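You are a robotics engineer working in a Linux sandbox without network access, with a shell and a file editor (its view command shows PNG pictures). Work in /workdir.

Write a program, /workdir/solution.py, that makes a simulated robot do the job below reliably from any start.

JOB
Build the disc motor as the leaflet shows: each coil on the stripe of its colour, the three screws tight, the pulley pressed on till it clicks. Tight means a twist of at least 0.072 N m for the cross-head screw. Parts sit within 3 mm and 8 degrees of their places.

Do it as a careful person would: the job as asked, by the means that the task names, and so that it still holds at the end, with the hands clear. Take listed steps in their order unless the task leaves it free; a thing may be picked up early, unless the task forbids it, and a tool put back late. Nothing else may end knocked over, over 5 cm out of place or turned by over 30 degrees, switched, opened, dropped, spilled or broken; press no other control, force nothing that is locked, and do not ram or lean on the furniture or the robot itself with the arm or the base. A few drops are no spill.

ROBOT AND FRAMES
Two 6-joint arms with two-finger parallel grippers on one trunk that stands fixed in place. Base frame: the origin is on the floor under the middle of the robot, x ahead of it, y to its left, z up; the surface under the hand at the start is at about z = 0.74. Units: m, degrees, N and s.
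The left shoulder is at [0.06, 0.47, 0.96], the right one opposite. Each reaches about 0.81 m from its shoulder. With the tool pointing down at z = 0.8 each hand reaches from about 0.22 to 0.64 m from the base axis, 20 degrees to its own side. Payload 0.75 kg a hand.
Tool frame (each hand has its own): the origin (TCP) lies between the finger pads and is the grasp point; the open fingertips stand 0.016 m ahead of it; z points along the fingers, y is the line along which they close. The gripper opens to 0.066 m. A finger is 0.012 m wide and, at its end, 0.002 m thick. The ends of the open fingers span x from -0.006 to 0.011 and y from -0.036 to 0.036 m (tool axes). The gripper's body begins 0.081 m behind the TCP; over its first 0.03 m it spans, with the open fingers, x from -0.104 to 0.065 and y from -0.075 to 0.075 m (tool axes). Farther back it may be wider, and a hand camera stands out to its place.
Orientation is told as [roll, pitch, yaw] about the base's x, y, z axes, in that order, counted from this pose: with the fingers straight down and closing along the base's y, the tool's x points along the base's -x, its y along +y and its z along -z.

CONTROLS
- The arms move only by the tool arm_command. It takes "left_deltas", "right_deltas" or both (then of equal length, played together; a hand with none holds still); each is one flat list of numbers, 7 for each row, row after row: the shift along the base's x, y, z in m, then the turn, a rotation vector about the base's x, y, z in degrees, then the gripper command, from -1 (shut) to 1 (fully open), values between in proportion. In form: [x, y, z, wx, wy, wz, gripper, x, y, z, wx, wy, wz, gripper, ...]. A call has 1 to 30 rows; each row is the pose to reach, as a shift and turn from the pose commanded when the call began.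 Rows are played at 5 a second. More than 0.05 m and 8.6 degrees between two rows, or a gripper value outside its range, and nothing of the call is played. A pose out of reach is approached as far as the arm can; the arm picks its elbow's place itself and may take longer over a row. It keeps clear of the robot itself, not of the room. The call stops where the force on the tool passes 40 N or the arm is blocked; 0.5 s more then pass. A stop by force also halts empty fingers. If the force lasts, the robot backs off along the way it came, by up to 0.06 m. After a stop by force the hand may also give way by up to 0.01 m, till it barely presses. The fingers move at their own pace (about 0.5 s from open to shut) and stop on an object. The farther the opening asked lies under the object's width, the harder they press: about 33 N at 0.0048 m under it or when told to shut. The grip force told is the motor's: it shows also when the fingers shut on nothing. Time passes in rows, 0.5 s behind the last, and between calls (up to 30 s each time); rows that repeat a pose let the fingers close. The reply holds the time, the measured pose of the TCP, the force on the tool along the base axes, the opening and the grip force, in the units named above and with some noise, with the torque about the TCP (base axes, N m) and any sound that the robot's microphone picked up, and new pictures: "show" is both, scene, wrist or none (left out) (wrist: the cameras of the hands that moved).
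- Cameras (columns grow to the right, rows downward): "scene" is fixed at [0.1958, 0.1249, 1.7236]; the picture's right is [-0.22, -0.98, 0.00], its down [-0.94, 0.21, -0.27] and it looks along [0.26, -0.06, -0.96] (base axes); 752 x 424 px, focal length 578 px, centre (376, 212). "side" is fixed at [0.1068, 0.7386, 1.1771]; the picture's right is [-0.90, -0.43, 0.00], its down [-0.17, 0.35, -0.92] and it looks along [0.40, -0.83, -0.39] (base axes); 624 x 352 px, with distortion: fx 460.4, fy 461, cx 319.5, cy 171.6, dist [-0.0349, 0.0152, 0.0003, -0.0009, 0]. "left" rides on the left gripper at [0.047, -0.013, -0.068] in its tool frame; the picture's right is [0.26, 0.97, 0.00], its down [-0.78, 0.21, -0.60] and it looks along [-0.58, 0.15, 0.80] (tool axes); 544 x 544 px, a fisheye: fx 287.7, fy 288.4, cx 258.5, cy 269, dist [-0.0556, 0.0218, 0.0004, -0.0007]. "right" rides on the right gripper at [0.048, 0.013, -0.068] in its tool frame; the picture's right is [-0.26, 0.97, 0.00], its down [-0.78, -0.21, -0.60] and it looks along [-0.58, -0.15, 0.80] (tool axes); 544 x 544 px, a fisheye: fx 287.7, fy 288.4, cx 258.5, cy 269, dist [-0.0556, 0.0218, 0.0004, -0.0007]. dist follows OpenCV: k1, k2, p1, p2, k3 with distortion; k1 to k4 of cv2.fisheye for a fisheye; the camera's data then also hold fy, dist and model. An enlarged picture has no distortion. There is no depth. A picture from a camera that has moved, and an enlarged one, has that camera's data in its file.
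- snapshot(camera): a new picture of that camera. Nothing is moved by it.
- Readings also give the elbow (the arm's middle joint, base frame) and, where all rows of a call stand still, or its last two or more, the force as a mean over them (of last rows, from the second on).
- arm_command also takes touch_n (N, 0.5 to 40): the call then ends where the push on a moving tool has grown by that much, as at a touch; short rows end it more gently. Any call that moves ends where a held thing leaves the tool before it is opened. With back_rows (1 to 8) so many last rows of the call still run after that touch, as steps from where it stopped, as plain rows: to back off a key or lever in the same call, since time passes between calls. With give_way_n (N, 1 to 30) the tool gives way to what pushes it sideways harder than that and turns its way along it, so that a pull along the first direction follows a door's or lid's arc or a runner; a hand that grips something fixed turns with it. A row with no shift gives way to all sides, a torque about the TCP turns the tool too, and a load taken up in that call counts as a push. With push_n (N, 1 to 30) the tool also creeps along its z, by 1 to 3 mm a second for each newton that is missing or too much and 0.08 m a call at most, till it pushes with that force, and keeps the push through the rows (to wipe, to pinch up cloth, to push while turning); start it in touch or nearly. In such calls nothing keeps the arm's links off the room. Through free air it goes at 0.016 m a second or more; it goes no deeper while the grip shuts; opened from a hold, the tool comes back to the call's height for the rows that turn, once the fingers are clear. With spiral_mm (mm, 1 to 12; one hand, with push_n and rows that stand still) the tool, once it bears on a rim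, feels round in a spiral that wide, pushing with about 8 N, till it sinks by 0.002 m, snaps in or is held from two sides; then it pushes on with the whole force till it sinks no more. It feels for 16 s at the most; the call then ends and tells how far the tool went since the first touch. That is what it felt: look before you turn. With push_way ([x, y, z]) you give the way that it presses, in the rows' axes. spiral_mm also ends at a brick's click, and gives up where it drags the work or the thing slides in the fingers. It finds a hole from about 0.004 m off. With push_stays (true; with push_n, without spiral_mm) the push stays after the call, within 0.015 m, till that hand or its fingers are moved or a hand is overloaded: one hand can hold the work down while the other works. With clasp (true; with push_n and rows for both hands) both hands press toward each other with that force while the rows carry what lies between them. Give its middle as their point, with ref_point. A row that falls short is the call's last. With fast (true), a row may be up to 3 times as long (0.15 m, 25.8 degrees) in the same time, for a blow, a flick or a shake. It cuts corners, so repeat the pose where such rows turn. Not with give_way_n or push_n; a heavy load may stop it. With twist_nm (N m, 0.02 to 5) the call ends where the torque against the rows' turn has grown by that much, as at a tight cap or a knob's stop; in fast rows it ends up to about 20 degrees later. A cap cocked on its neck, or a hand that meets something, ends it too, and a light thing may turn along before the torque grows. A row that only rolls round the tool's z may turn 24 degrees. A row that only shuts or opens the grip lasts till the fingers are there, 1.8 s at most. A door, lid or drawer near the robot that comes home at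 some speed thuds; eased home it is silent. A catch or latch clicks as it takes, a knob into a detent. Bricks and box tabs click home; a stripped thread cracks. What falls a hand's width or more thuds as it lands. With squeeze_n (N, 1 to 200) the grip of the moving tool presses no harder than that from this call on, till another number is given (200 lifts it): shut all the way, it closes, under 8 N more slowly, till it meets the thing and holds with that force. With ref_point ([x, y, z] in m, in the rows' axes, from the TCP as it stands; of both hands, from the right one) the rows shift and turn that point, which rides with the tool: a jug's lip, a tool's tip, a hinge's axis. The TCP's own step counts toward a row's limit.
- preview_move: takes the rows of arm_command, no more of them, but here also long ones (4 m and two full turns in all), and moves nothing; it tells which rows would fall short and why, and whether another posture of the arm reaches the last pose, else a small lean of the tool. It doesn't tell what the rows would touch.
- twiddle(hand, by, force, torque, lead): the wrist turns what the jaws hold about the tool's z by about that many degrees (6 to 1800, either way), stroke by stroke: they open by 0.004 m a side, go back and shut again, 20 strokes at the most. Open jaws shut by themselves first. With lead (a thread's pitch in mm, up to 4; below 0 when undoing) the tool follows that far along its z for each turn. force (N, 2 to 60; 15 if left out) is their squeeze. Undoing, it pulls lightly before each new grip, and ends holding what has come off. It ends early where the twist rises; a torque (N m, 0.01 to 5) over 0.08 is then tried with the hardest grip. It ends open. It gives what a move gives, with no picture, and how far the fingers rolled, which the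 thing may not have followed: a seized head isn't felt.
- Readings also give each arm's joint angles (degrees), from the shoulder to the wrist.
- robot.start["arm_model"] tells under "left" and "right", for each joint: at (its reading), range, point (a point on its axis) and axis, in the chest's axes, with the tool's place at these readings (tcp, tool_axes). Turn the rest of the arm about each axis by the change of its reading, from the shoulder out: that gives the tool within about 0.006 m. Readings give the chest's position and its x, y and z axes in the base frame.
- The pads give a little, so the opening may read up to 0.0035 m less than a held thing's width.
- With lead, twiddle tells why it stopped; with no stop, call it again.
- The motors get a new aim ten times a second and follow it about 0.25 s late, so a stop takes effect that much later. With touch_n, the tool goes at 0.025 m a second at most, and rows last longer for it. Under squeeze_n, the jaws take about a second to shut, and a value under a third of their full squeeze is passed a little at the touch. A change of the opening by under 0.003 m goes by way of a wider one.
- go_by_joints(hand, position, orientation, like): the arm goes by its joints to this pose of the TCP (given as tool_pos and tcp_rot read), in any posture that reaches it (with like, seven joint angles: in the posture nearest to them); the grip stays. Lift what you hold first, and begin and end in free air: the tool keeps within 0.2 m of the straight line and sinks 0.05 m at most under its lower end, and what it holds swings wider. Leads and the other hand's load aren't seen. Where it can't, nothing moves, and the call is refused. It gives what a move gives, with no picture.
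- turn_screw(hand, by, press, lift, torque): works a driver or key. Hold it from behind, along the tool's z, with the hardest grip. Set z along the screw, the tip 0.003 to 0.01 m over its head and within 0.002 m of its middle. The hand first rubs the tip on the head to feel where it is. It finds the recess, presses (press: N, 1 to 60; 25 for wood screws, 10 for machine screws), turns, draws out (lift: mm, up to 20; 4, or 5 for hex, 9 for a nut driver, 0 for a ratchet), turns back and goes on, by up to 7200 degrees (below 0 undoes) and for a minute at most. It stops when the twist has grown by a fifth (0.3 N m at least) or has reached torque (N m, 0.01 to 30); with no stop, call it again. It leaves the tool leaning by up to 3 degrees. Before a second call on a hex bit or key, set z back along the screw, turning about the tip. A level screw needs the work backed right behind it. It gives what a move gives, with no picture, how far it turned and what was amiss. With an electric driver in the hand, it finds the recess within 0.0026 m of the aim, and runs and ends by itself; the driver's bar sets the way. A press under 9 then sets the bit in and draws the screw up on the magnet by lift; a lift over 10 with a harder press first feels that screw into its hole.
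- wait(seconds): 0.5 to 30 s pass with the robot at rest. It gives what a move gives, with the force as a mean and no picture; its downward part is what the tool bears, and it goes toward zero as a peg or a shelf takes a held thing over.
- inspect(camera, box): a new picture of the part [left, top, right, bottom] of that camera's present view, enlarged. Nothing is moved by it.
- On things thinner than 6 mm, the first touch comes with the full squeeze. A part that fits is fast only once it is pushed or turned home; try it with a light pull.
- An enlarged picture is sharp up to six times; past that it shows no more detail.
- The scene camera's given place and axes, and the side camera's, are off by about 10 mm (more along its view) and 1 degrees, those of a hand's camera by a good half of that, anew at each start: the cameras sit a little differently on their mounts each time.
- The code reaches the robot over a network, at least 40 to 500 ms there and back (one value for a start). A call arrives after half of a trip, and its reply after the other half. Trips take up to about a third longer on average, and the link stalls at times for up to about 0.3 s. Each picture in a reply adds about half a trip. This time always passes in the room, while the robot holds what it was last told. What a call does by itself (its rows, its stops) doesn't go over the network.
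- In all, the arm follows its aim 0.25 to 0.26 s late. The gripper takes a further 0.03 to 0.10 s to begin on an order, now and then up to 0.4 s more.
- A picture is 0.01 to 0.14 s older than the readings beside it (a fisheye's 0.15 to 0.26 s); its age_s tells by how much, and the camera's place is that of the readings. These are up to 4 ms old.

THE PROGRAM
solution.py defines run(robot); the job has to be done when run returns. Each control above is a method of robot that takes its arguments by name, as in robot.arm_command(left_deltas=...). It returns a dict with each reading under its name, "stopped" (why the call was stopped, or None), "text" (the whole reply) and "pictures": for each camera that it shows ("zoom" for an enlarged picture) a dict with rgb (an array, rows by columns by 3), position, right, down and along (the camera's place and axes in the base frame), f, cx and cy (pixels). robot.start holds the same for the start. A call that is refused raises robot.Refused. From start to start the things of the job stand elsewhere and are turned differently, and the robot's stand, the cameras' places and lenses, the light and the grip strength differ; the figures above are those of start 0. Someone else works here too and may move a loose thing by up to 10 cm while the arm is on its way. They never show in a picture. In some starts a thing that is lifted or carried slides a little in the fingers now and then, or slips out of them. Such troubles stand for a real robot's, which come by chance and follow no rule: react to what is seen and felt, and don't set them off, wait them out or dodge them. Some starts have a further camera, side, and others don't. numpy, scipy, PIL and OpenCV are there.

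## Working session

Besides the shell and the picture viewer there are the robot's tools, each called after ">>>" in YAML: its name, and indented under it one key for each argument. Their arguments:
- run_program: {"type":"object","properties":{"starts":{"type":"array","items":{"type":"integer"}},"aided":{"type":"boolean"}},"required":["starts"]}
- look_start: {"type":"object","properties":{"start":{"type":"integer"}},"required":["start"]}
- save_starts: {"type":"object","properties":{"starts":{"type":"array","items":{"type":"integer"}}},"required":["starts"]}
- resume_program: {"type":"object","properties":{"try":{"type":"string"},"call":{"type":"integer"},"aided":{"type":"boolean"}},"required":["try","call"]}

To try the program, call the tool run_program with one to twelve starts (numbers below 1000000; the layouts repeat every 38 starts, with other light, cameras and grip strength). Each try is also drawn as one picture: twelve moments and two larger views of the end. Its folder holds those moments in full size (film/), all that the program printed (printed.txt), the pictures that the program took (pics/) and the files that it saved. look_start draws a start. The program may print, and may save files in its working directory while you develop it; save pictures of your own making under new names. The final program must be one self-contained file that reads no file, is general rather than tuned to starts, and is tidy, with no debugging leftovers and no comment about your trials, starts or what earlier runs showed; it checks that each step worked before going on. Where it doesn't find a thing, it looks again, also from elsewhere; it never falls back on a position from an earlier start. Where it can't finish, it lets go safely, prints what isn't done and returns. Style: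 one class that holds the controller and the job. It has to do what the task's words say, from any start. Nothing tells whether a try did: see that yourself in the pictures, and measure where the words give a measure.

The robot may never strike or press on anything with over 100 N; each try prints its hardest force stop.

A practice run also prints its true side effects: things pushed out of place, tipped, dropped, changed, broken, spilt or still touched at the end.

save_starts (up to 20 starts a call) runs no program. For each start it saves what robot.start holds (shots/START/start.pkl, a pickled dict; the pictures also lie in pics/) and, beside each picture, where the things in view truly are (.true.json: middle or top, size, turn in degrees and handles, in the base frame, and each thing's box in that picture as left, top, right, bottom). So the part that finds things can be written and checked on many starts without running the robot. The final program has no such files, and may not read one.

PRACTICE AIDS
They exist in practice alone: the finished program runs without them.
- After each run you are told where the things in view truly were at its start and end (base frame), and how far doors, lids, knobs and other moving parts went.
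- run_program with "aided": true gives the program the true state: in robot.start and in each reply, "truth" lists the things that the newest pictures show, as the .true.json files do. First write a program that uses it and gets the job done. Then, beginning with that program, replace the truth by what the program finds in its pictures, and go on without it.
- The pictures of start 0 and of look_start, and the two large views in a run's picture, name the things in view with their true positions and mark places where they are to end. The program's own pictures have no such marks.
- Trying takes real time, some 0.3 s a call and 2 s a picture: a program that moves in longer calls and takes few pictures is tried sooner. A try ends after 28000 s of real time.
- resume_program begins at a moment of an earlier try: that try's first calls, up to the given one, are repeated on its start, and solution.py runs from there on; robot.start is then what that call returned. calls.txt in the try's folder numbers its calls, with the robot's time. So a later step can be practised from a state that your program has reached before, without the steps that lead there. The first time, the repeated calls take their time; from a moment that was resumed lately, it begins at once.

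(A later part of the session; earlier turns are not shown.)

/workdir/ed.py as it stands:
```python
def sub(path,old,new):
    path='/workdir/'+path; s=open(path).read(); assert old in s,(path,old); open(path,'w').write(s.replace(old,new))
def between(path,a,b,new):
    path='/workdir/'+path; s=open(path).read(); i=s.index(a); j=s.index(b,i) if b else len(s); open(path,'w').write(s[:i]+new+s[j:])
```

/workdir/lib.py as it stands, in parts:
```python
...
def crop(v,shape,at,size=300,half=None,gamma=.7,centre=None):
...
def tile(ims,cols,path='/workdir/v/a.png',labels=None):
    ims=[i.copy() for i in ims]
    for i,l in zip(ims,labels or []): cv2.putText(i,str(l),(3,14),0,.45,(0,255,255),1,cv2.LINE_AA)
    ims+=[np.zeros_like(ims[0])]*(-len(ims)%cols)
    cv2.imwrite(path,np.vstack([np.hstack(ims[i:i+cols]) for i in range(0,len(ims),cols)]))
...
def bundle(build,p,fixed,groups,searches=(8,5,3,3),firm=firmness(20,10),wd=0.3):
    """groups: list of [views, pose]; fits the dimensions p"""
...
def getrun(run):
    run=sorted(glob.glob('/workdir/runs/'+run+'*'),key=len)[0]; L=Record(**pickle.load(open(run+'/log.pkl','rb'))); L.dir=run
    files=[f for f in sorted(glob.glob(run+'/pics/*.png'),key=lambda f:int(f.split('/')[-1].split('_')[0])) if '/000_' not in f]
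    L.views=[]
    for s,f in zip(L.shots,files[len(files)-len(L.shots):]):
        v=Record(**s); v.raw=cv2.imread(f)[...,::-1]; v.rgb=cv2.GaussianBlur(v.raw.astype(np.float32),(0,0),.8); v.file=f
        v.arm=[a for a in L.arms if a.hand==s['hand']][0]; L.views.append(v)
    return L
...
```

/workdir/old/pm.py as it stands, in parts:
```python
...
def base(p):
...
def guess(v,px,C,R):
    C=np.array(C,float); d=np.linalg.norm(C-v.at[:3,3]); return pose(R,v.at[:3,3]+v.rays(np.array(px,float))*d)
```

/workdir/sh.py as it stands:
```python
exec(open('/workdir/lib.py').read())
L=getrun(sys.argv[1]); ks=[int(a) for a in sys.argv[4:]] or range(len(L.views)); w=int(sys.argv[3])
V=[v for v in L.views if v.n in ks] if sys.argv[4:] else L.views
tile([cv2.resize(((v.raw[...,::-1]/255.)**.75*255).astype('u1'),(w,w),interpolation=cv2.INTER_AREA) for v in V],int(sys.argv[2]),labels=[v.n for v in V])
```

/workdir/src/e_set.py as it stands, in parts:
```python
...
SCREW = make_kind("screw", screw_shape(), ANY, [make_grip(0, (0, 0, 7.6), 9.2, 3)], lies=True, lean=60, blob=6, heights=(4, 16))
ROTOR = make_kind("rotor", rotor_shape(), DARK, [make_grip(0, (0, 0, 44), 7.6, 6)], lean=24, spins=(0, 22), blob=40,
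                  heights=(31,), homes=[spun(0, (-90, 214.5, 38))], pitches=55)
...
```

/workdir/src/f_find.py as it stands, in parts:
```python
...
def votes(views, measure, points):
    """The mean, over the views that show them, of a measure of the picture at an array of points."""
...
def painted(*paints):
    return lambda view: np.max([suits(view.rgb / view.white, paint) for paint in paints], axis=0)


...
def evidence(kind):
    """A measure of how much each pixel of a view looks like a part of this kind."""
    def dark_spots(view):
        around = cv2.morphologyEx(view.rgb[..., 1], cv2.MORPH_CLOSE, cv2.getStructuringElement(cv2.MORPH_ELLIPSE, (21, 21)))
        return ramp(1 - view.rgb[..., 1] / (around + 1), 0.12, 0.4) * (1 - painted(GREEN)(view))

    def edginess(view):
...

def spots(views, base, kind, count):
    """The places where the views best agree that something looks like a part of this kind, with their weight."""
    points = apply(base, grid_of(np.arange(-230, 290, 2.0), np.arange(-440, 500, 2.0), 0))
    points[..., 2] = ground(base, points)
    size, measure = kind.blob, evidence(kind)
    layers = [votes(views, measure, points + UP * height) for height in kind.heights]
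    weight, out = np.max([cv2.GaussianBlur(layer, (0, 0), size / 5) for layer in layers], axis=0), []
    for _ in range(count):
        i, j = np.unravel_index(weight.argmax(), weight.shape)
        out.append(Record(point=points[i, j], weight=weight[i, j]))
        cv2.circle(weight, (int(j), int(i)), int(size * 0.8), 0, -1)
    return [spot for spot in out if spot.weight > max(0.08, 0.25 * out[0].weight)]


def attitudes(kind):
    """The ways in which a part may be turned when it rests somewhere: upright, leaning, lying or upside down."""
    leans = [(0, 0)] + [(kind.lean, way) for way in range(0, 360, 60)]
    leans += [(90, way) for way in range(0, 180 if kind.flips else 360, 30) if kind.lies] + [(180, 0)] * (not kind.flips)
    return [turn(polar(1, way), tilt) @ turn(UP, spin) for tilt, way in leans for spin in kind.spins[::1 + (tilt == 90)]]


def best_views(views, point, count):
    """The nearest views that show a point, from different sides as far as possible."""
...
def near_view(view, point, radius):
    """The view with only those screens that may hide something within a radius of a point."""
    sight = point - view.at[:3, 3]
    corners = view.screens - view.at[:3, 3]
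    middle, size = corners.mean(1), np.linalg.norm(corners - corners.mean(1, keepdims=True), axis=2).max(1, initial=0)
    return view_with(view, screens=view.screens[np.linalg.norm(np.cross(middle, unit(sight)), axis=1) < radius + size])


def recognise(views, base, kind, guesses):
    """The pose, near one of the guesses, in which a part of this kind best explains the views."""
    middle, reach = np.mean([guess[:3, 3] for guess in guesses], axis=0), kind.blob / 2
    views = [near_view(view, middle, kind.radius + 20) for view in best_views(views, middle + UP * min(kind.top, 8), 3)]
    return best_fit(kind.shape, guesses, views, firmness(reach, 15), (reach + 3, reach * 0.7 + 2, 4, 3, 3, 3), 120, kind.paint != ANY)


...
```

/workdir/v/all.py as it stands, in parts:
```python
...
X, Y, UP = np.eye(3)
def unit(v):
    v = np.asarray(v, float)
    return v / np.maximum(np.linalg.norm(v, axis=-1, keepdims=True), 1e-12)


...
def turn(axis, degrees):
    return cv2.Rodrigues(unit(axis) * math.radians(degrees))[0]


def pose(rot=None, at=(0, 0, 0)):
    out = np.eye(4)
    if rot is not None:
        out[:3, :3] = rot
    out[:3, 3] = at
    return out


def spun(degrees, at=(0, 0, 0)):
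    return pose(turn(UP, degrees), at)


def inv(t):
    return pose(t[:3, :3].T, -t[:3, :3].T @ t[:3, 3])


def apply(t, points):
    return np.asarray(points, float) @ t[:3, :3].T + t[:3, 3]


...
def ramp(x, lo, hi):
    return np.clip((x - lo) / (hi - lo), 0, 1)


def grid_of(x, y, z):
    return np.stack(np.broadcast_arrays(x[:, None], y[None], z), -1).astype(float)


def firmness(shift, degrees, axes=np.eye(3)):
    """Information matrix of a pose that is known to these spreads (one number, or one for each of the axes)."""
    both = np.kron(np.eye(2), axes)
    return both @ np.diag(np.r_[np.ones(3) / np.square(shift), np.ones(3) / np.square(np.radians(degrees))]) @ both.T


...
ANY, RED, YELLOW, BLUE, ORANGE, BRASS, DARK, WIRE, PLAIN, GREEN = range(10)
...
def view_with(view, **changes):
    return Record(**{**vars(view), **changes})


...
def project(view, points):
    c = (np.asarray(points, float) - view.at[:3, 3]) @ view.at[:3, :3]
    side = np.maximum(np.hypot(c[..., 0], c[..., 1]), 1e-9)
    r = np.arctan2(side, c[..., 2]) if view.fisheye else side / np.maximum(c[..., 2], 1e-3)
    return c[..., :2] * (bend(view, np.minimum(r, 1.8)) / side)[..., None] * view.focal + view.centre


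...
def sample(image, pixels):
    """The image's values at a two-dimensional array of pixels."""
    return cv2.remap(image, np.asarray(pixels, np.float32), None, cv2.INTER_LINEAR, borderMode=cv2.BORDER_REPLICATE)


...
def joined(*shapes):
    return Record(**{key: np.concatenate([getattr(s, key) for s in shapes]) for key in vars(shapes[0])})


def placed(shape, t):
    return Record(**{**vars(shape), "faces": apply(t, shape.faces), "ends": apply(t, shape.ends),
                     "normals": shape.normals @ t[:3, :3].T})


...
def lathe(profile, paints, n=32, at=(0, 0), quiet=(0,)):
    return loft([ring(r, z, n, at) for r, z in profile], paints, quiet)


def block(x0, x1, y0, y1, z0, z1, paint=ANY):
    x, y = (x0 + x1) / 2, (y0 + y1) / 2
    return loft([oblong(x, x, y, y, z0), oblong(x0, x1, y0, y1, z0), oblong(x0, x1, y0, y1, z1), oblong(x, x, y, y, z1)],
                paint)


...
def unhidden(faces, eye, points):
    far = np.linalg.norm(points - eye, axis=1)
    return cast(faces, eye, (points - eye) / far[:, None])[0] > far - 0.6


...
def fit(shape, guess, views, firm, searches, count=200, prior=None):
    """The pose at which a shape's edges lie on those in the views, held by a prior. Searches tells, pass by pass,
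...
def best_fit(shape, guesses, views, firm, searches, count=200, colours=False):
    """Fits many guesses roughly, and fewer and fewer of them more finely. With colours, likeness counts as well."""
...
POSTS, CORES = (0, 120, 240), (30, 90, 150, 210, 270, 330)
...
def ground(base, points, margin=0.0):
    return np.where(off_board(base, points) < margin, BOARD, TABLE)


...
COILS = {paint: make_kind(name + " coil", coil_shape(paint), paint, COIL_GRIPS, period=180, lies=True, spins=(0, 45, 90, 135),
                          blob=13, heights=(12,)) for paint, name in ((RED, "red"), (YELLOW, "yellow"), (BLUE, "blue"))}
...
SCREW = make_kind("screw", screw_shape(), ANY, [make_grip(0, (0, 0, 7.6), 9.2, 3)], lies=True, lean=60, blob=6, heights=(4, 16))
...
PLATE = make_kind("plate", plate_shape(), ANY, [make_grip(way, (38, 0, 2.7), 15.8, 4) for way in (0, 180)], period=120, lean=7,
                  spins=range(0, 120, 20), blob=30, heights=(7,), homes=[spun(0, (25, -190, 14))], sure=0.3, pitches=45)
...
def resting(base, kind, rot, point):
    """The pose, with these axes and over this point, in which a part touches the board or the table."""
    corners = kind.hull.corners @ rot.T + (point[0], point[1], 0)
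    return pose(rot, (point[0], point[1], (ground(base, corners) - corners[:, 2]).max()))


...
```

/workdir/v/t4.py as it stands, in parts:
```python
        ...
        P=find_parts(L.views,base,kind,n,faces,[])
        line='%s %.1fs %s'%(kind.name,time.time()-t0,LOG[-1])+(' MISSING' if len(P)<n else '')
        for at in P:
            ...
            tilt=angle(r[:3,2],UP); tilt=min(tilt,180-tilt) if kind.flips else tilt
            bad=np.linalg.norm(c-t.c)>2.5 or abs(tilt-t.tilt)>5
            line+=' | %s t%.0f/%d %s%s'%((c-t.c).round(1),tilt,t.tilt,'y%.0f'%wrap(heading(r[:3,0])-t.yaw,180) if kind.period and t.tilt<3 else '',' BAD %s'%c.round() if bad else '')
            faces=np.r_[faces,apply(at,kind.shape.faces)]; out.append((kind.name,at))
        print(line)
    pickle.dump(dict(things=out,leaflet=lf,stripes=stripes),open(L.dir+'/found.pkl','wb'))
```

View /workdir/v/a.png

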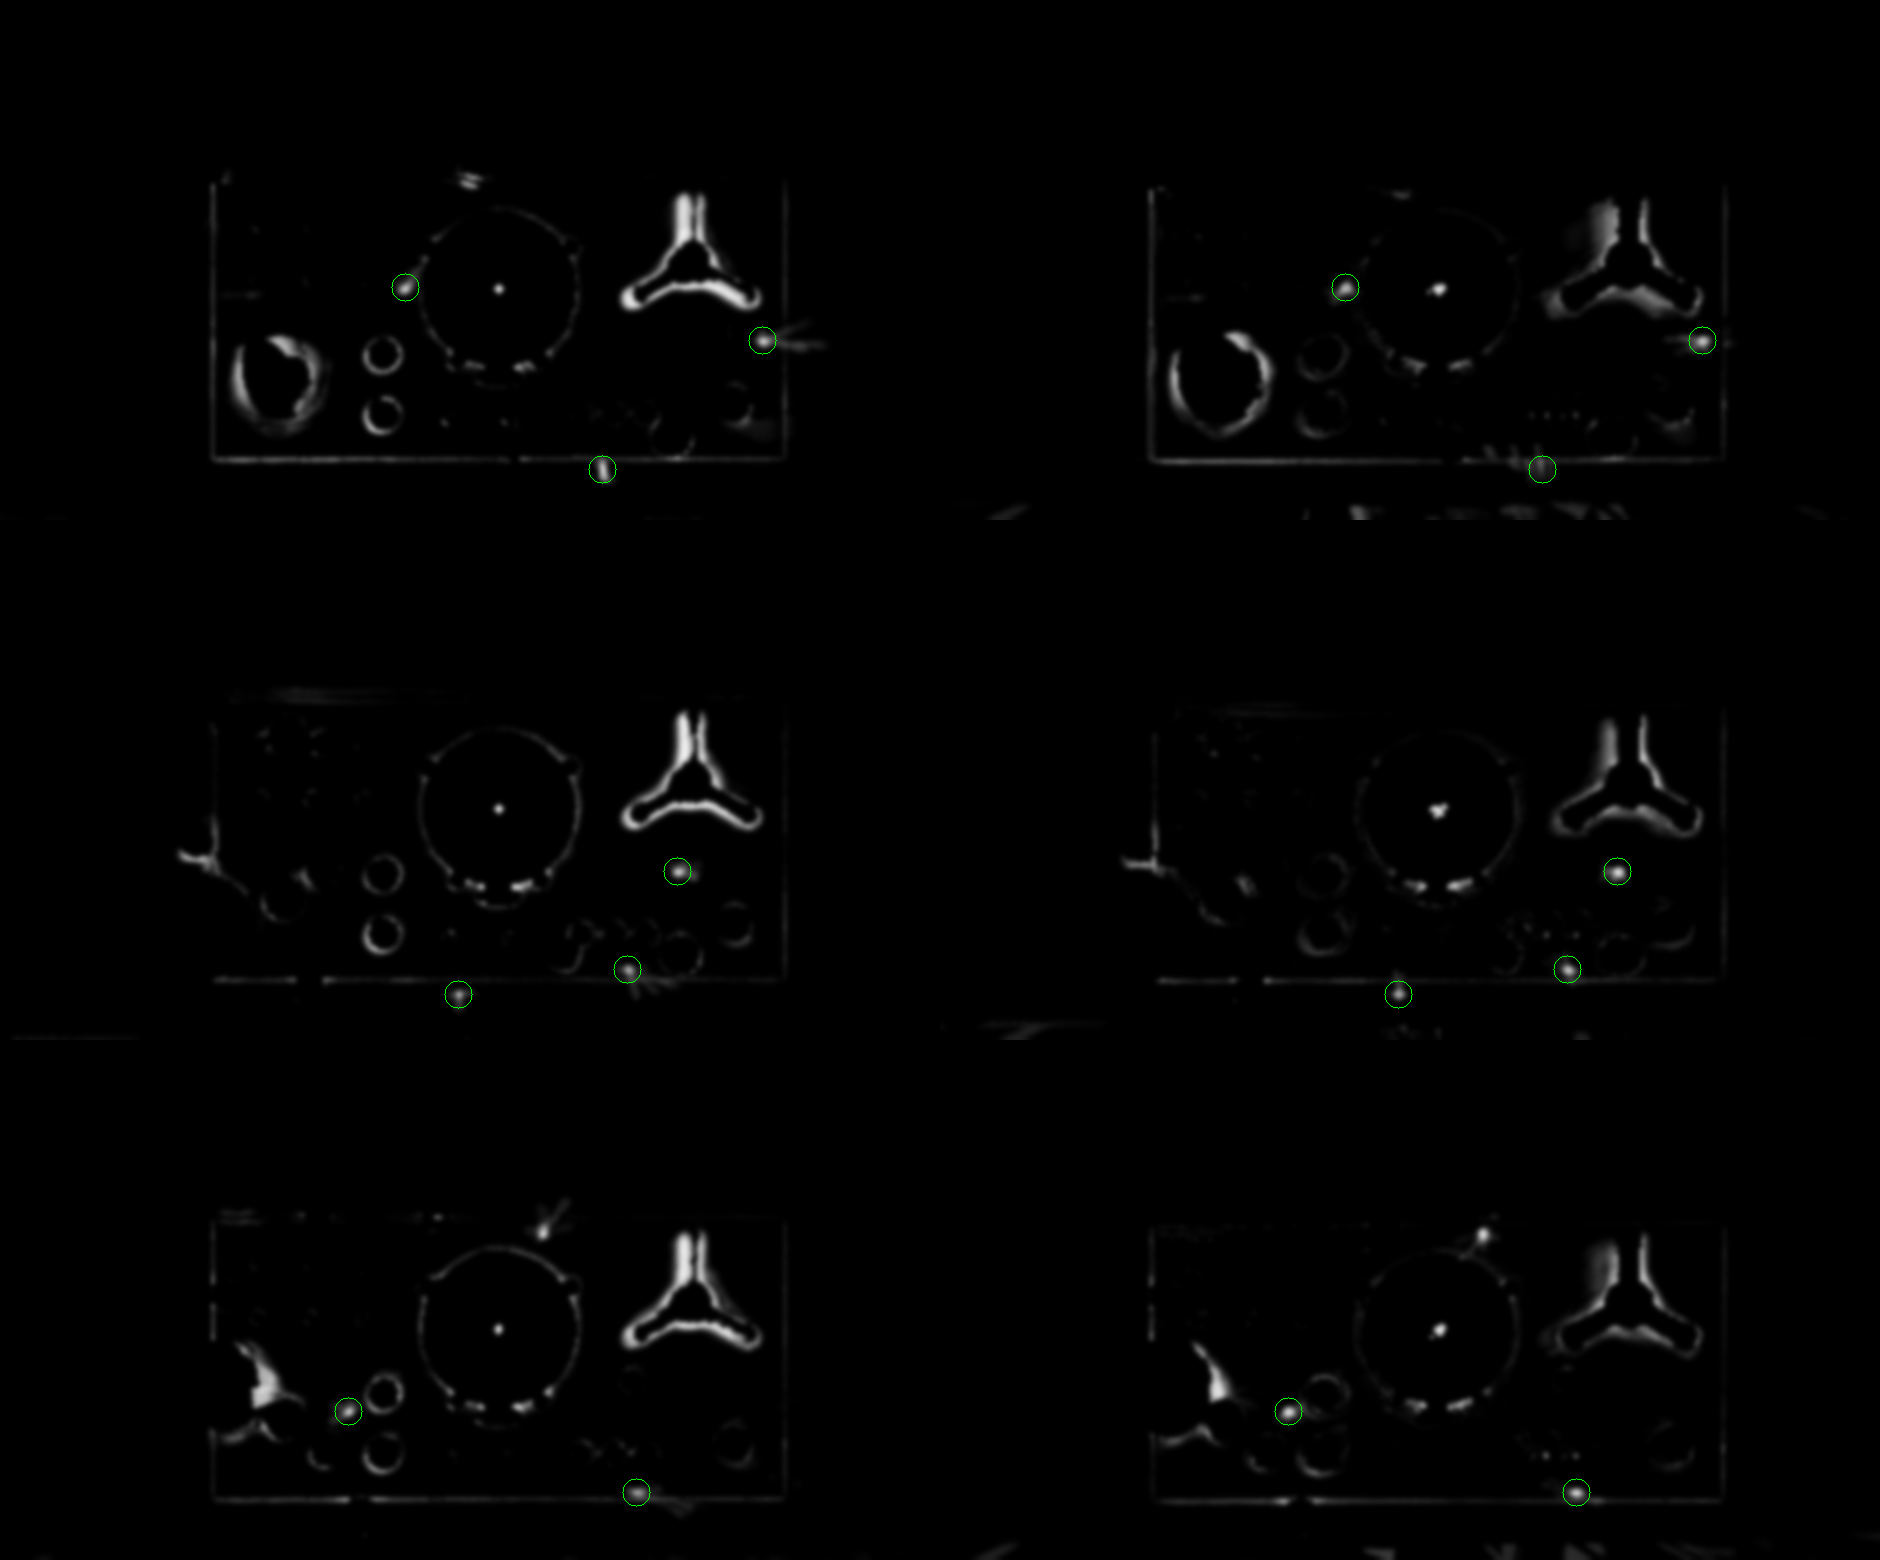

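```bash
cd /workdir; python3 - <<'E'
exec(open('ed.py').read())
between('src/f_find.py','def spots','def attitudes','''def spots(views, base, kind, count, known):
    """The places, clear of the known faces, where the views best agree that something looks like a part of this kind."""
    corner, size, measure = np.array([-230, -440]), kind.blob, evidence(kind)
    points = apply(base, grid_of(np.arange(corner[0], 290, 2), np.arange(corner[1], 500, 2), 0))
    points[..., 2] = ground(base, points)
    layers = [cv2.GaussianBlur(votes(views, measure, points + UP * height), (0, 0), size / 5) for height in kind.heights]
    weight, out = np.max([layer - cv2.GaussianBlur(layer, (0, 0), size * 0.7) for layer in layers], axis=0), []
    if kind.paint == ANY:
        for face in ((apply(inv(base), known)[..., :2] - corner) / 2).round().astype(np.int32):
            cv2.polylines(cv2.fillPoly(weight, [face[:, ::-1].copy()], 0), [face[:, ::-1].copy()], True, 0, 4)
    least = max(0.05, 0.25 * weight.max())
    while len(out) < count and weight.max() > least:
        i, j = np.unravel_index(weight.argmax(), weight.shape)
        out.append(points[i, j])
        cv2.circle(weight, (int(j), int(i)), int(size * 0.85), 0, -1)
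    return out


''')
between('src/f_find.py','def recognise',None,'''def strip_support(at, views):
    """How well the views bear out that a coil has its pale strip on top, along its x, and nothing like it below."""
    support, weight = 0.0, 0.3
    for view, side in product(views, (1, -1)):
        facing = unit(view.at[:3, 3] - at[:3, 3]) @ at[:3, 2] * side
        points = apply(at, grid_of(np.array([-8.5, 0, 8.5]), np.array([-8.5, 0, 8.5]), 9.3 * side)).reshape(9, 3)[[1, 7, 3, 5]]
        if facing > 0.2 and unhidden(view.screens, view.at[:3, 3], points).all():
            rgb = sample(view.rgb, project(view, points[None]))[0] / view.white
            vivid = np.ptp(rgb, axis=1) / (rgb.max(1) + 0.05)
            paler = 1 - vivid[:2].sum() / (vivid[2:].sum() + 0.02)
            support += facing * (min(paler, 0.4) - 0.15 if side > 0 else 0.15 - min(abs(paler), 0.4))
            weight += facing
    return support / weight


def recognise(views, kind, guesses):
    """The pose, near one of the guesses, in which a part of this kind best explains the views."""
    middle, reach, colours = np.mean([guess[:3, 3] for guess in guesses], axis=0), min(kind.blob / 2, 12), kind.paint != ANY
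    views = [near_view(view, middle, kind.radius + 20) for view in best_views(views, middle + UP * min(kind.top, 8), 3)]
    found = best_fit(kind.shape, guesses, views, firmness(reach, 15), (reach + 3, reach * 0.7 + 2, 4, 3, 2.5, 2), 120, colours)
    if kind.paint in COILS and found.score > kind.sure:
        ways = [best_fit(kind.shape, [found.at @ pose(turn(X, flip) @ turn(UP, spin))], views, firmness(2, 6), (3, 2), 120, True)
                for flip in (0, 180) for spin in (0, 90)]
        found = max(ways, key=lambda way: way.score + strip_support(way.at, views))
        LOG.append(np.sort([way.score + strip_support(way.at, views) for way in ways])[::-1][:2])
    if kind.flips and found.at[2, 2] < 0:
        found.at = found.at @ pose(turn(X, 180))
    return found


def find_parts(views, base, kind, count, known, taken):
    """Up to count poses of parts of a kind: in their holders, or wherever the views show one. Known are the faces of all
    else that stands about, and taken the poses of the parts of this kind that are accounted for."""
    finds, masked = [], [view_with(view, screens=np.r_[view.screens, known]) for view in views]
    places = [[base @ home @ spun(spin) for spin in kind.spins] for home in kind.homes]
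    for stage in range(2):
        finds += [recognise(masked, kind, guesses) for guesses in places]
        poses = []
        for found in sorted(finds, key=lambda found: -found.score):
            if found.score > kind.sure and all(np.linalg.norm(found.at[:3, 3] - at[:3, 3]) > 1.3 * kind.blob for at in poses + taken):
                poses.append(found.at)
        if len(poses) >= count or stage:
            LOG.append(sorted([round(float(f.score),2) for f in finds])[::-1])
            return poses[:count]
        places = [[resting(base, kind, rot, point) for rot in attitudes(kind)] for point in spots(masked, base, kind, count + 2, known)]
LOG=[]
''')
sub('src/f_find.py',"""[(180, 0)] * (not kind.flips)""","""[(180, 0)] * (kind in (SCREW, PLATE))""")
sub('src/f_find.py',"""range(0, 180 if kind.flips else 360, 30)""","""range(0, 360 if kind is SCREW else 180, 30)""")
sub('src/f_find.py',"(kind in (SCREW, PLATE))","(kind is SCREW or kind is PLATE)")
sub('v/t4.py',"LOG[-1])","LOG[-1]+LOG[-3:-1]*('coil' in kind.name))")
sub('v/t4.py',"        print(line)","        if 'BAD' in line or 'MISS' in line or kind is SCREW or 't9' in line or 't8' in line: print(line)")
sub('v/t4.py',">2.5 or abs(tilt-t.tilt)>5",">3.5 or abs(tilt-t.tilt)>7")
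E
(python3 v/t4.py 1 5 8 9 13 > v/o1.txt &  python3 v/t4.py 14 16 19 21 22 > v/o2.txt; wait); cat v/o1.txt v/o2.txt | sed 's/array//g'
```

```text
===== 1 [3 1 2 3 1 2]
bearing 0.1s [0.72, 0.64] | [-0.5 -0.2  0.5] t4/0  | [ 1.6 -0.4 -2. ] t10/0  BAD [-123.  115.   10.]
yellow coil 3.5s [0.79, 0.61, 0.43, 0.4, ([0.9 , 0.87]), ([0.83, 0.52])] | [-0.   0.5  1.8] t91/90  | [0.2 0.6 1.4] t1/0 y-0
screw 2.7s [0.73, 0.72, 0.7, 0.42, 0.41] | [ 0.2 -0.1 -0.8] t3/0  | [ 178.6 -194.4   -0.7] t5/0  BAD [ 96. -44.   9.] | [-0.2 -0.1 -0.6] t1/0 
===== 5 [3 1 2 3 1 2]
sleeve 0.9s [0.55, 0.51] | [0.6 0.1 0.4] t8/0  BAD [  7. 166.   6.]
screw 2.4s [0.71, 0.69, 0.52, 0.46, 0.4] | [-0.  -0.6  0.4] t4/0  | [-0.  -0.5 -0.3] t2/0  | [112.2 -17.8  -6. ] t83/0  BAD [  50. -203.    4.]
===== 8 [3 1 2 3 1 2]
red coil 3.8s [0.73, 0.64, 0.64, 0.29, ([0.86, 0.47]), ([0.86, 0.48])] | [ 0.2 -0.5  0.4] t92/90  | [-0.8  0.3  1.6] t1/0 y-0
screw 2.6s [0.68, 0.66, 0.65, 0.45, 0.4] | [-0.4  0.1 -0.3] t2/0  | [ 0.4 -1.4 -1.7] t6/0  | [-0.  -0.2 -0.3] t5/0 
===== 9 [3 1 2 3 1 2]
rotor 1.8s [0.39, 0.27, 0.26, 0.23] MISSING
sleeve 0.9s [0.58, 0.58] | [ 0.3 -0.3  0.4] t75/0  BAD [-155. -185.    6.]
screw 2.7s [0.7, 0.63, 0.42, 0.41, 0.36] | [ 0.1 -0.6 -0.3] t5/0  | [-0.5 -0.4 -2. ] t4/0  | [91.2 37.9 -1.2] t79/0  BAD [  49. -203.    9.]
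===== 13 [3 1 2 3 1 2]
rotor 2.0s [0.37, 0.29, 0.17, 0.17] MISSING
bearing 0.1s [0.54, 0.54] | [-0.8  0.3 -2.2] t9/0  BAD [-66. 115.  10.] | [ 0.6 -0.6  1.1] t9/0  BAD [-124.  114.   13.]
yellow coil 3.5s [0.48, 0.42, 0.37, 0.36, [0.58, 0.57, 0.48, 0.26], ([0.55, 0.52])] MISSING | [-1.2 -0.1  2.9] t98/0 y0 BAD [ 96. 281.  12.]
sleeve 1.1s [0.52, 0.45, 0.43] | [ 1.5  0.5 -0.6] t88/0  BAD [ 66. 174.   5.]
screw 2.2s [0.76, 0.67, 0.54, 0.54, 0.38] | [-0.1 -0.4 -0.1] t3/0  | [-0.6 -0.5 -1.2] t3/0  | [110.9 -24.3  -9.4] t101/0  BAD [  48. -203.    1.]
===== 14 [3 1 2 3 1 2]
screw 2.7s [0.71, 0.67, 0.46, 0.41, 0.4] | [0.3 0.3 0.1] t6/0  | [ 0.2 -0.5 -0.8] t2/0  | [240.3 -22.6   8.8] t59/0  BAD [  52. -202.   10.]
===== 16 [3 1 2 3 1 2]
rotor 2.1s [0.37, 0.27, 0.23, 0.22] MISSING
blue coil 3.5s [0.65, 0.65, 0.54, 0.24, ([0.87, 0.37]), ([0.87, 0.37])] | [0.1 0.  1.1] t0/0 y0 | [ 0.1  0.2 -0.9] t91/90 
sleeve 0.9s [0.59, 0.34] | [-1.   0.8  0.5] t26/0  BAD [ -27. -264.    6.]
screw 2.4s [0.71, 0.65, 0.64, 0.47, 0.4] | [ 0.3  0.1 -0.9] t4/0  | [ 0.4 -0.1 -0.5] t2/0  | [ -8.8 -94.8  -1. ] t5/0  BAD [  96. -106.    9.]
===== 19 [3 1 2 3 1 2]
rotor 1.7s [0.35, 0.3, 0.25, 0.17] MISSING
yellow coil 3.6s [0.64, 0.63, 0.39, 0.3, ([0.73, 0.73]), ([0.85, 0.46])] | [0.  0.3 1. ] t1/0 y0 | [-0.2 -0.8  1.1] t98/90  BAD [103. 311.   5.]
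sleeve 0.7s [0.69] | [ 0.1 -0.6  0. ] t89/90 
screw 2.4s [0.73, 0.7, 0.7, 0.58, 0.42] | [-0.4  0.1 -0.3] t3/0  | [-0.3 -0.6 -1.3] t2/0  | [-0.  -0.3 -0.4] t2/0 
===== 21 [3 1 2 3 1 2]
rotor 1.9s [0.45, 0.28, 0.2, 0.18] | [-18.8   4.  -15.2] t37/0  BAD [-155.  288.   27.]
yellow coil 3.5s [0.64, 0.61, 0.33, 0.27, ([0.68, 0.65]), ([0.86, 0.44])] | [-0.2  0.2  1.6] t0/0 y0 | [-0.6  1.3  2.2] t88/90 
screw 2.5s [0.71, 0.71, 0.69, 0.43, 0.41] | [-0.  -0.9 -0.7] t7/0  BAD [ -74. -221.    9.] | [-0.5 -0.3 -1. ] t4/0  | [-0.4 -0.  -0.4] t2/0 
===== 22 [3 1 2 3 1 2]
screw 2.6s [0.75, 0.67, 0.64, 0.58, 0.5] | [-0.1 -0.3 -0.4] t5/0  | [ 0.7  0.  -0.6] t3/0  | [ 0.4 -0.   0.8] t85/81 
```

```bash
cd /workdir; python3 - <<'E'
exec(open('ed.py').read())
sub('src/f_find.py','''        around = cv2.morphologyEx(view.rgb[..., 1], cv2.MORPH_CLOSE, cv2.getStructuringElement(cv2.MORPH_ELLIPSE, (21, 21)))
        return ramp(1 - view.rgb[..., 1] / (around + 1), 0.12, 0.4) * (1 - painted(GREEN)(view))
''','''        light, green = view.rgb[..., 1], painted(GREEN)(view)
        disc = cv2.getStructuringElement(cv2.MORPH_ELLIPSE, (21, 21))
        darker = ramp(1 - light / (cv2.morphologyEx(light, cv2.MORPH_CLOSE, disc) + 1), 0.12, 0.4)
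        return np.maximum(darker * (1 - green), cv2.morphologyEx(green, cv2.MORPH_BLACKHAT, disc))
''')
sub('src/f_find.py','''    layers = [cv2.GaussianBlur(votes(views, measure, points + UP * height), (0, 0), size / 5) for height in kind.heights]
    weight, out = np.max([layer - cv2.GaussianBlur(layer, (0, 0), size * 0.7) for layer in layers], axis=0), []
''','''    layers = [votes(views, measure, points + UP * height) for height in kind.heights]
    weight, out = np.max([cv2.GaussianBlur(layer, (0, 0), size / 3.3) - cv2.GaussianBlur(layer, (0, 0), size * 0.7)
                          for layer in layers], axis=0), []
''')
sub('src/f_find.py',"least = max(0.05, 0.25 * weight.max())","least = max(0.03, 0.25 * weight.max())")
sub('src/f_find.py',"spots(masked, base, kind, count + 2, known)","spots(masked, base, kind, 2 * count + 1, known)")
sub('src/e_set.py',"blob=40,","blob=50,")
sub('v/t4.py',"or kind is SCREW or 't9' in line or 't8' in line","or kind is SCREW or kind is ROTOR")
E
(python3 v/t4.py 1 5 8 9 13 > v/o1.txt &  python3 v/t4.py 14 16 19 21 22 > v/o2.txt; wait); cat v/o1.txt v/o2.txt | sed 's/array//g'; python3 sh.py 028_start13 3 544 6 19 21
```

```text
===== 1 [3 1 2 3 1 2]
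rotor 2.0s [0.71, 0.23, 0.22, 0.21] | [-0.2 -0.1 -0.3] t0/0 
bearing 0.1s [0.72, 0.64] | [-0.5 -0.2  0.5] t4/0  | [ 1.6 -0.4 -2. ] t10/0  BAD [-123.  115.   10.]
screw 3.2s [0.73, 0.72, 0.7, 0.53, 0.42, 0.41, 0.35] | [ 0.2 -0.1 -0.8] t3/0  | [ 178.6 -194.4   -0.7] t5/0  BAD [ 96. -44.   9.] | [-0.2 -0.1 -0.6] t1/0 
===== 5 [3 1 2 3 1 2]
rotor 1.9s [0.68, 0.27, 0.21, 0.18] | [-1.1 -1.8  0.4] t1/0 
sleeve 0.7s [0.55] | [0.6 0.1 0.4] t8/0  BAD [  7. 166.   6.]
screw 3.1s [0.71, 0.69, 0.68, 0.52, 0.46, 0.43, 0.43] | [-0.  -0.6  0.4] t4/0  | [-0.  -0.5 -0.3] t2/0  | [ 0.1 -0.3  0.5] t3/0 
===== 8 [3 1 2 3 1 2]
rotor 1.9s [0.73, 0.28, 0.17, 0.14] | [-0.1 -0.4  0.1] t0/0 
screw 3.2s [0.68, 0.66, 0.65, 0.56, 0.44, 0.41, 0.4] | [-0.4  0.1 -0.3] t2/0  | [ 0.4 -1.4 -1.7] t6/0  | [-0.  -0.2 -0.3] t5/0 
===== 9 [3 1 2 3 1 2]
rotor 1.5s [0.69, 0.51, 0.27, 0.26] | [-0.4 -0.3  0.2] t1/0 
screw 3.2s [0.7, 0.67, 0.63, 0.43, 0.41, 0.36, 0.28] | [ 0.1 -0.6 -0.3] t5/0  | [-0.  -0.9 -0.9] t2/0  | [-0.4 -0.4 -2. ] t3/0 
===== 13 [3 1 2 3 1 2]
rotor 1.9s [0.67, 0.26, 0.22, 0.17] | [0.3 0.5 1.6] t20/20 
bearing 0.1s [0.54, 0.54] | [-0.8  0.3 -2.2] t9/0  BAD [-66. 115.  10.] | [ 0.6 -0.6  1.1] t9/0  BAD [-124.  114.   13.]
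yellow coil 3.5s [0.49, 0.49, 0.36, 0.3, ([0.55, 0.51]), ([0.55, 0.54])] | [-1.3 -0.5  1.8] t105/0 y13 BAD [-36. 303.   2.] | [-1.3 -0.2  2.9] t98/0 y-0 BAD [ 96. 281.  12.]
screw 3.0s [0.76, 0.67, 0.65, 0.62, 0.54, 0.54, 0.38] | [-0.1 -0.4 -0.1] t3/0  | [-0.6 -0.5 -1.2] t3/0  | [ 0.  -0.6 -0.5] t1/0 
===== 14 [3 1 2 3 1 2]
rotor 0.1s [0.56] | [-0.4  0.2  0.3] t0/0 
screw 3.2s [0.71, 0.7, 0.67, 0.48, 0.48, 0.41, 0.4] | [0.3 0.3 0.1] t6/0  | [-0.  -0.2 -0.8] t3/0  | [ 0.2 -0.5 -0.8] t2/0 
===== 16 [3 1 2 3 1 2]
rotor 1.9s [0.67, 0.27, 0.26, 0.19] | [-0.6 -0.2  0.8] t1/0 
sleeve 0.9s [0.59, 0.34] | [-1.   0.8  0.5] t26/0  BAD [ -27. -264.    6.]
screw 3.2s [0.71, 0.65, 0.64, 0.45, 0.44, 0.42, 0.4] | [ 0.3  0.1 -0.9] t4/0  | [ 0.4 -0.1 -0.5] t2/0  | [ -8.8 -94.8  -1. ] t5/0  BAD [  96. -106.    9.]
===== 19 [3 1 2 3 1 2]
rotor 1.9s [0.63, 0.31, 0.2, 0.17] | [ 0.2 -0.  -0.6] t1/0 
yellow coil 4.1s [0.65, 0.64, 0.39, 0.29, 0.26, ([0.73, 0.73]), ([0.85, 0.46])] | [-0.3 -0.9  1.1] t98/90  BAD [103. 311.   5.] | [0.  0.3 1. ] t1/0 y0
screw 3.2s [0.72, 0.7, 0.69, 0.55, 0.49, 0.42, 0.4] | [-0.4  0.1 -0.3] t3/0  | [-0.  -0.3 -0.4] t2/0  | [-0.3 -0.6 -1.3] t2/0 
===== 21 [3 1 2 3 1 2]
rotor 2.0s [0.79, 0.2, 0.19, 0.19] | [-0.2  0.2 -0.3] t0/0 
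screw 3.0s [0.71, 0.71, 0.69, 0.49, 0.44, 0.43, 0.4] | [-0.  -0.9 -0.7] t7/0  BAD [ -74. -221.    9.] | [-0.5 -0.3 -1. ] t4/0  | [-0.4 -0.  -0.4] t2/0 
===== 22 [3 1 2 3 1 2]
rotor 0.2s [0.65] | [-0.2  0.3  0.3] t0/0 
screw 3.1s [0.75, 0.67, 0.64, 0.62, 0.58, 0.5, 0.44] | [-0.1 -0.3 -0.4] t5/0  | [ 0.7  0.  -0.6] t3/0  | [ 0.4 -0.   0.8] t86/81 
```

View /workdir/v/a.png

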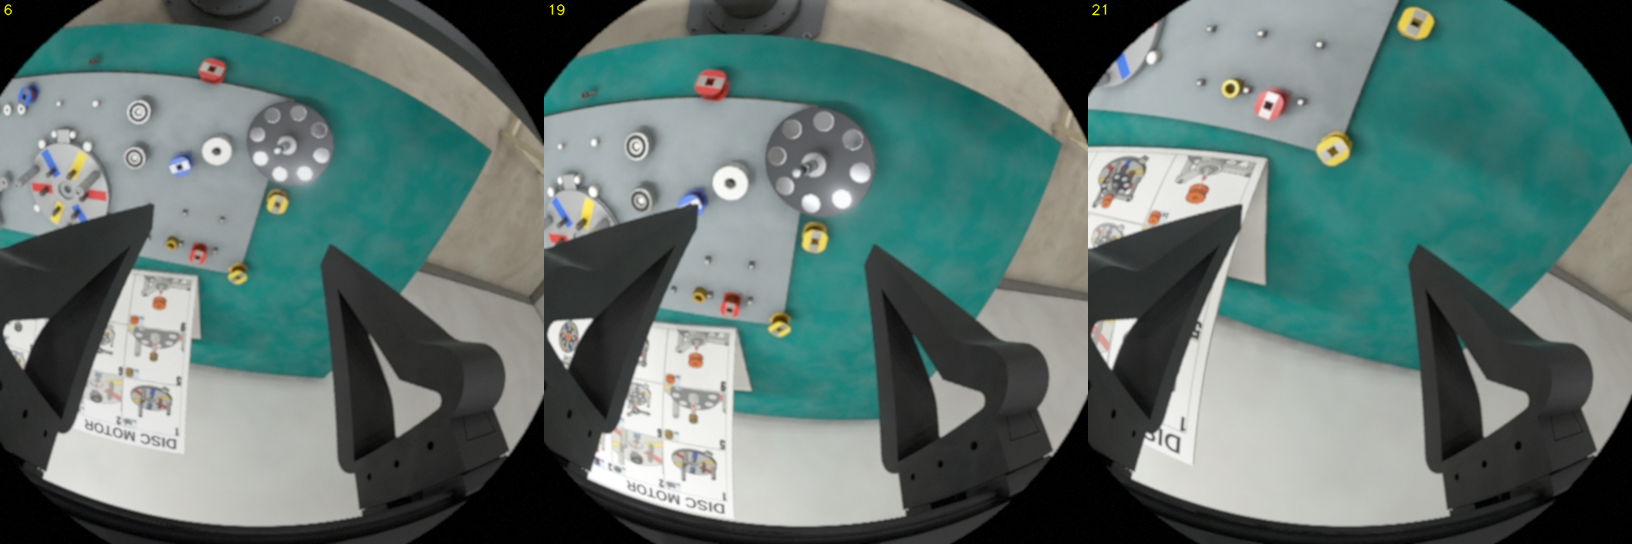

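```bash
cd /workdir; for r in 017 018 019 020 024 027; do python3 - $r <<'E'
exec(open('/workdir/lib.py').read())
try:
    L=getrun(sys.argv[1]); print(sys.argv[1],[(v.n,'F' if v.fisheye else 'z') for v in L.views])
except Exception as e: print(sys.argv[1],e)
E
done; python3 - <<'E'
exec(open('/workdir/lib.py').read())
A=getrun('017').views; B=getrun('018').views
V=A[:2]+A[-3:]+B[:4]
tile([cv2.resize(((v.raw[...,::-1]/255.)**.75*255).astype('u1'),(520,520),interpolation=cv2.INTER_AREA) for v in V],3,labels=[v.n for v in V])
E
```

```text
017 [(235, 'z'), (242, 'z'), (243, 'F'), (255, 'z'), (256, 'F'), (267, 'z'), (268, 'F'), (280, 'z'), (281, 'F'), (292, 'z'), (293, 'F'), (304, 'z'), (305, 'F'), (317, 'z')]
018 [(319, 'z'), (326, 'z'), (327, 'F'), (330, 'z')]
019 [(333, 'z'), (343, 'z'), (345, 'z'), (347, 'z'), (349, 'z'), (351, 'z')]
020 [(333, 'z'), (339, 'z'), (341, 'z'), (343, 'z'), (345, 'z')]
024 [(345, 'z'), (350, 'z'), (356, 'z'), (362, 'z'), (368, 'z'), (374, 'z'), (380, 'z'), (385, 'z'), (393, 'z')]
027 [(491, 'z')]
```

View /workdir/v/a.png

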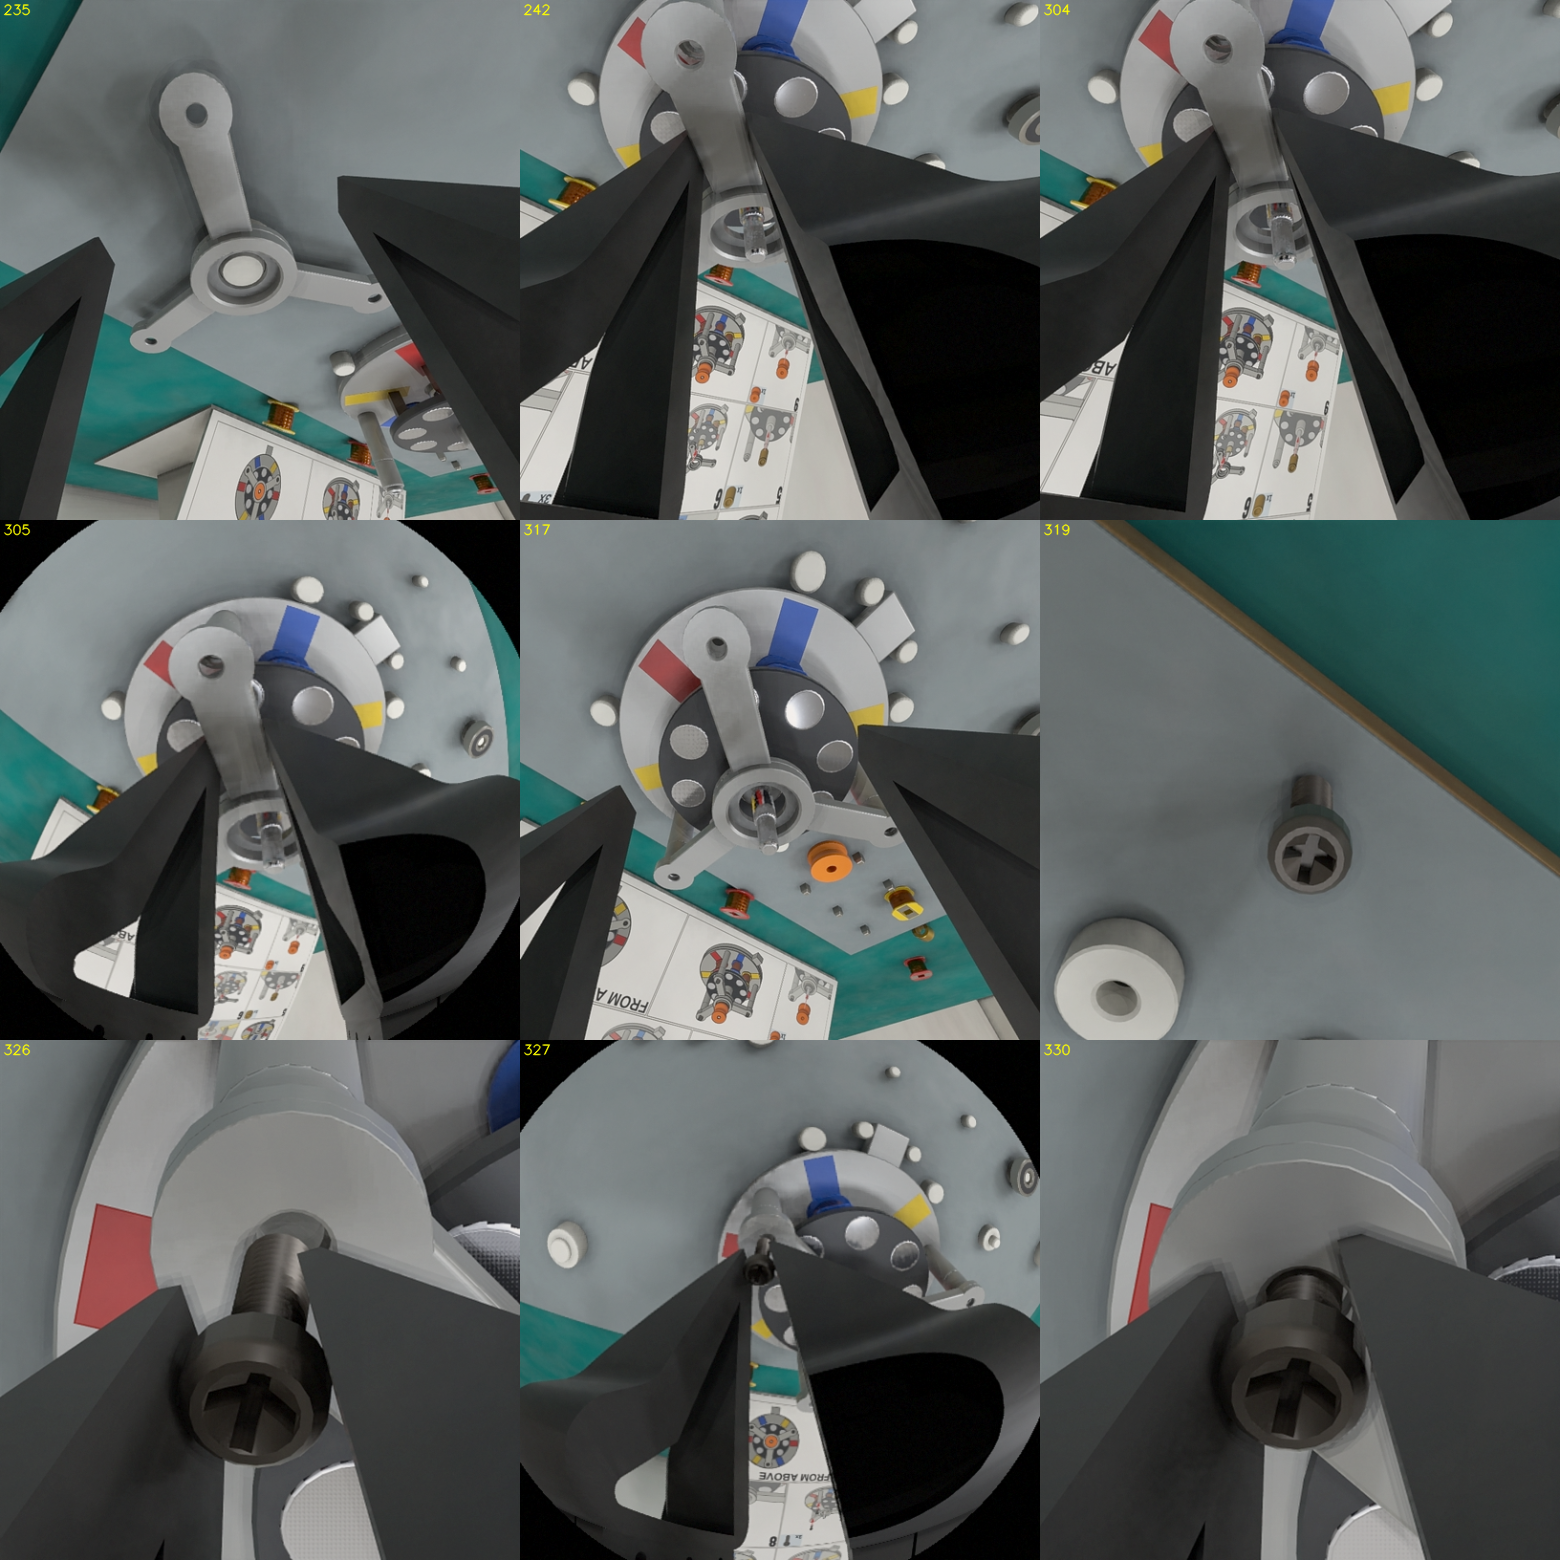

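```bash
cd /workdir; cat > v/t7.py <<'E'
exec(open('/workdir/lib.py').read())
def build(p):
    hub = lathe([(p['ri'], p['zs']), (p['ri'], 0), (p['rh'], 0), (p['rh'], p['zh']), (p['rc'], p['zh']), (p['rb'], p['zc']), (p['rb'], p['zs']), (p['ri'], p['zs'])], PLAIN)
    arm = joined(block(20, 57.2, -p['w'], p['w'], 0.01, p['t'], PLAIN),
                 lathe([(p['h'], p['t']+.01), (p['h'], 0), (p['b'], 0), (p['b'], p['t']+.01), (p['h'], p['t']+.01)], PLAIN, 24, (64, 0)))
    return joined(hub, *(placed(arm, spun(way)) for way in POSTS))
p=dict(ri=10.5,zs=3.5,rh=22,zh=9.8,rc=16.2,rb=15.2,zc=8.8,w=7.9,t=5.5,h=2.96,b=10.5)
L=getrun('017'); V={v.n:v for v in L.views}; M=getrun('018'); V.update({v.n:v for v in M.views}); base=L.base
def cov(v): 
    return v
G=[]
f=best_fit(PLATE.shape,[base@spun(0,(25,-190,14))],[V[235]],firmness(3,3),(5,3,1.5),600); G.append([[V[235]],f.at]); print(f.score)
f=best_fit(PLATE.shape,[base@spun(0,(0,0,60))],[V[317]],firmness(3,3),(5,3,1.5),600); G.append([[V[317]],f.at]); print(f.score)
for s in (1,5,14,21,9):
    R=getrun('028_start%d'%s); at=R.base@spun(0,(25,-190,14))
    for v in best_views(R.views,at[:3,3]+UP*10,2):
        f=fit(PLATE.shape,at,[v],firmness(2,1),(4,2),400); G.append([[v],f.at])
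p,poses=bundle(build,p,[],G,searches=(5,4,3,3),firm=firmness(1.5,1))
s=build(p)
tile([crop(g[0][0],s,a,750) for g,a in zip(G[:2],poses)],2)
E
python3 v/t7.py
```

```text
0.6660313051861533
0.653407961334089
ri=9.14(0.03) zs=-3.16(0.08) rh=21.92(0.02) zh=4.17(0.06) rc=15.72(0.02) rb=16.37(0.05) zc=2.06(0.10) w=7.96(0.01) t=0.18(0.06) h=2.87(0.02) b=10.58(0.02)
```

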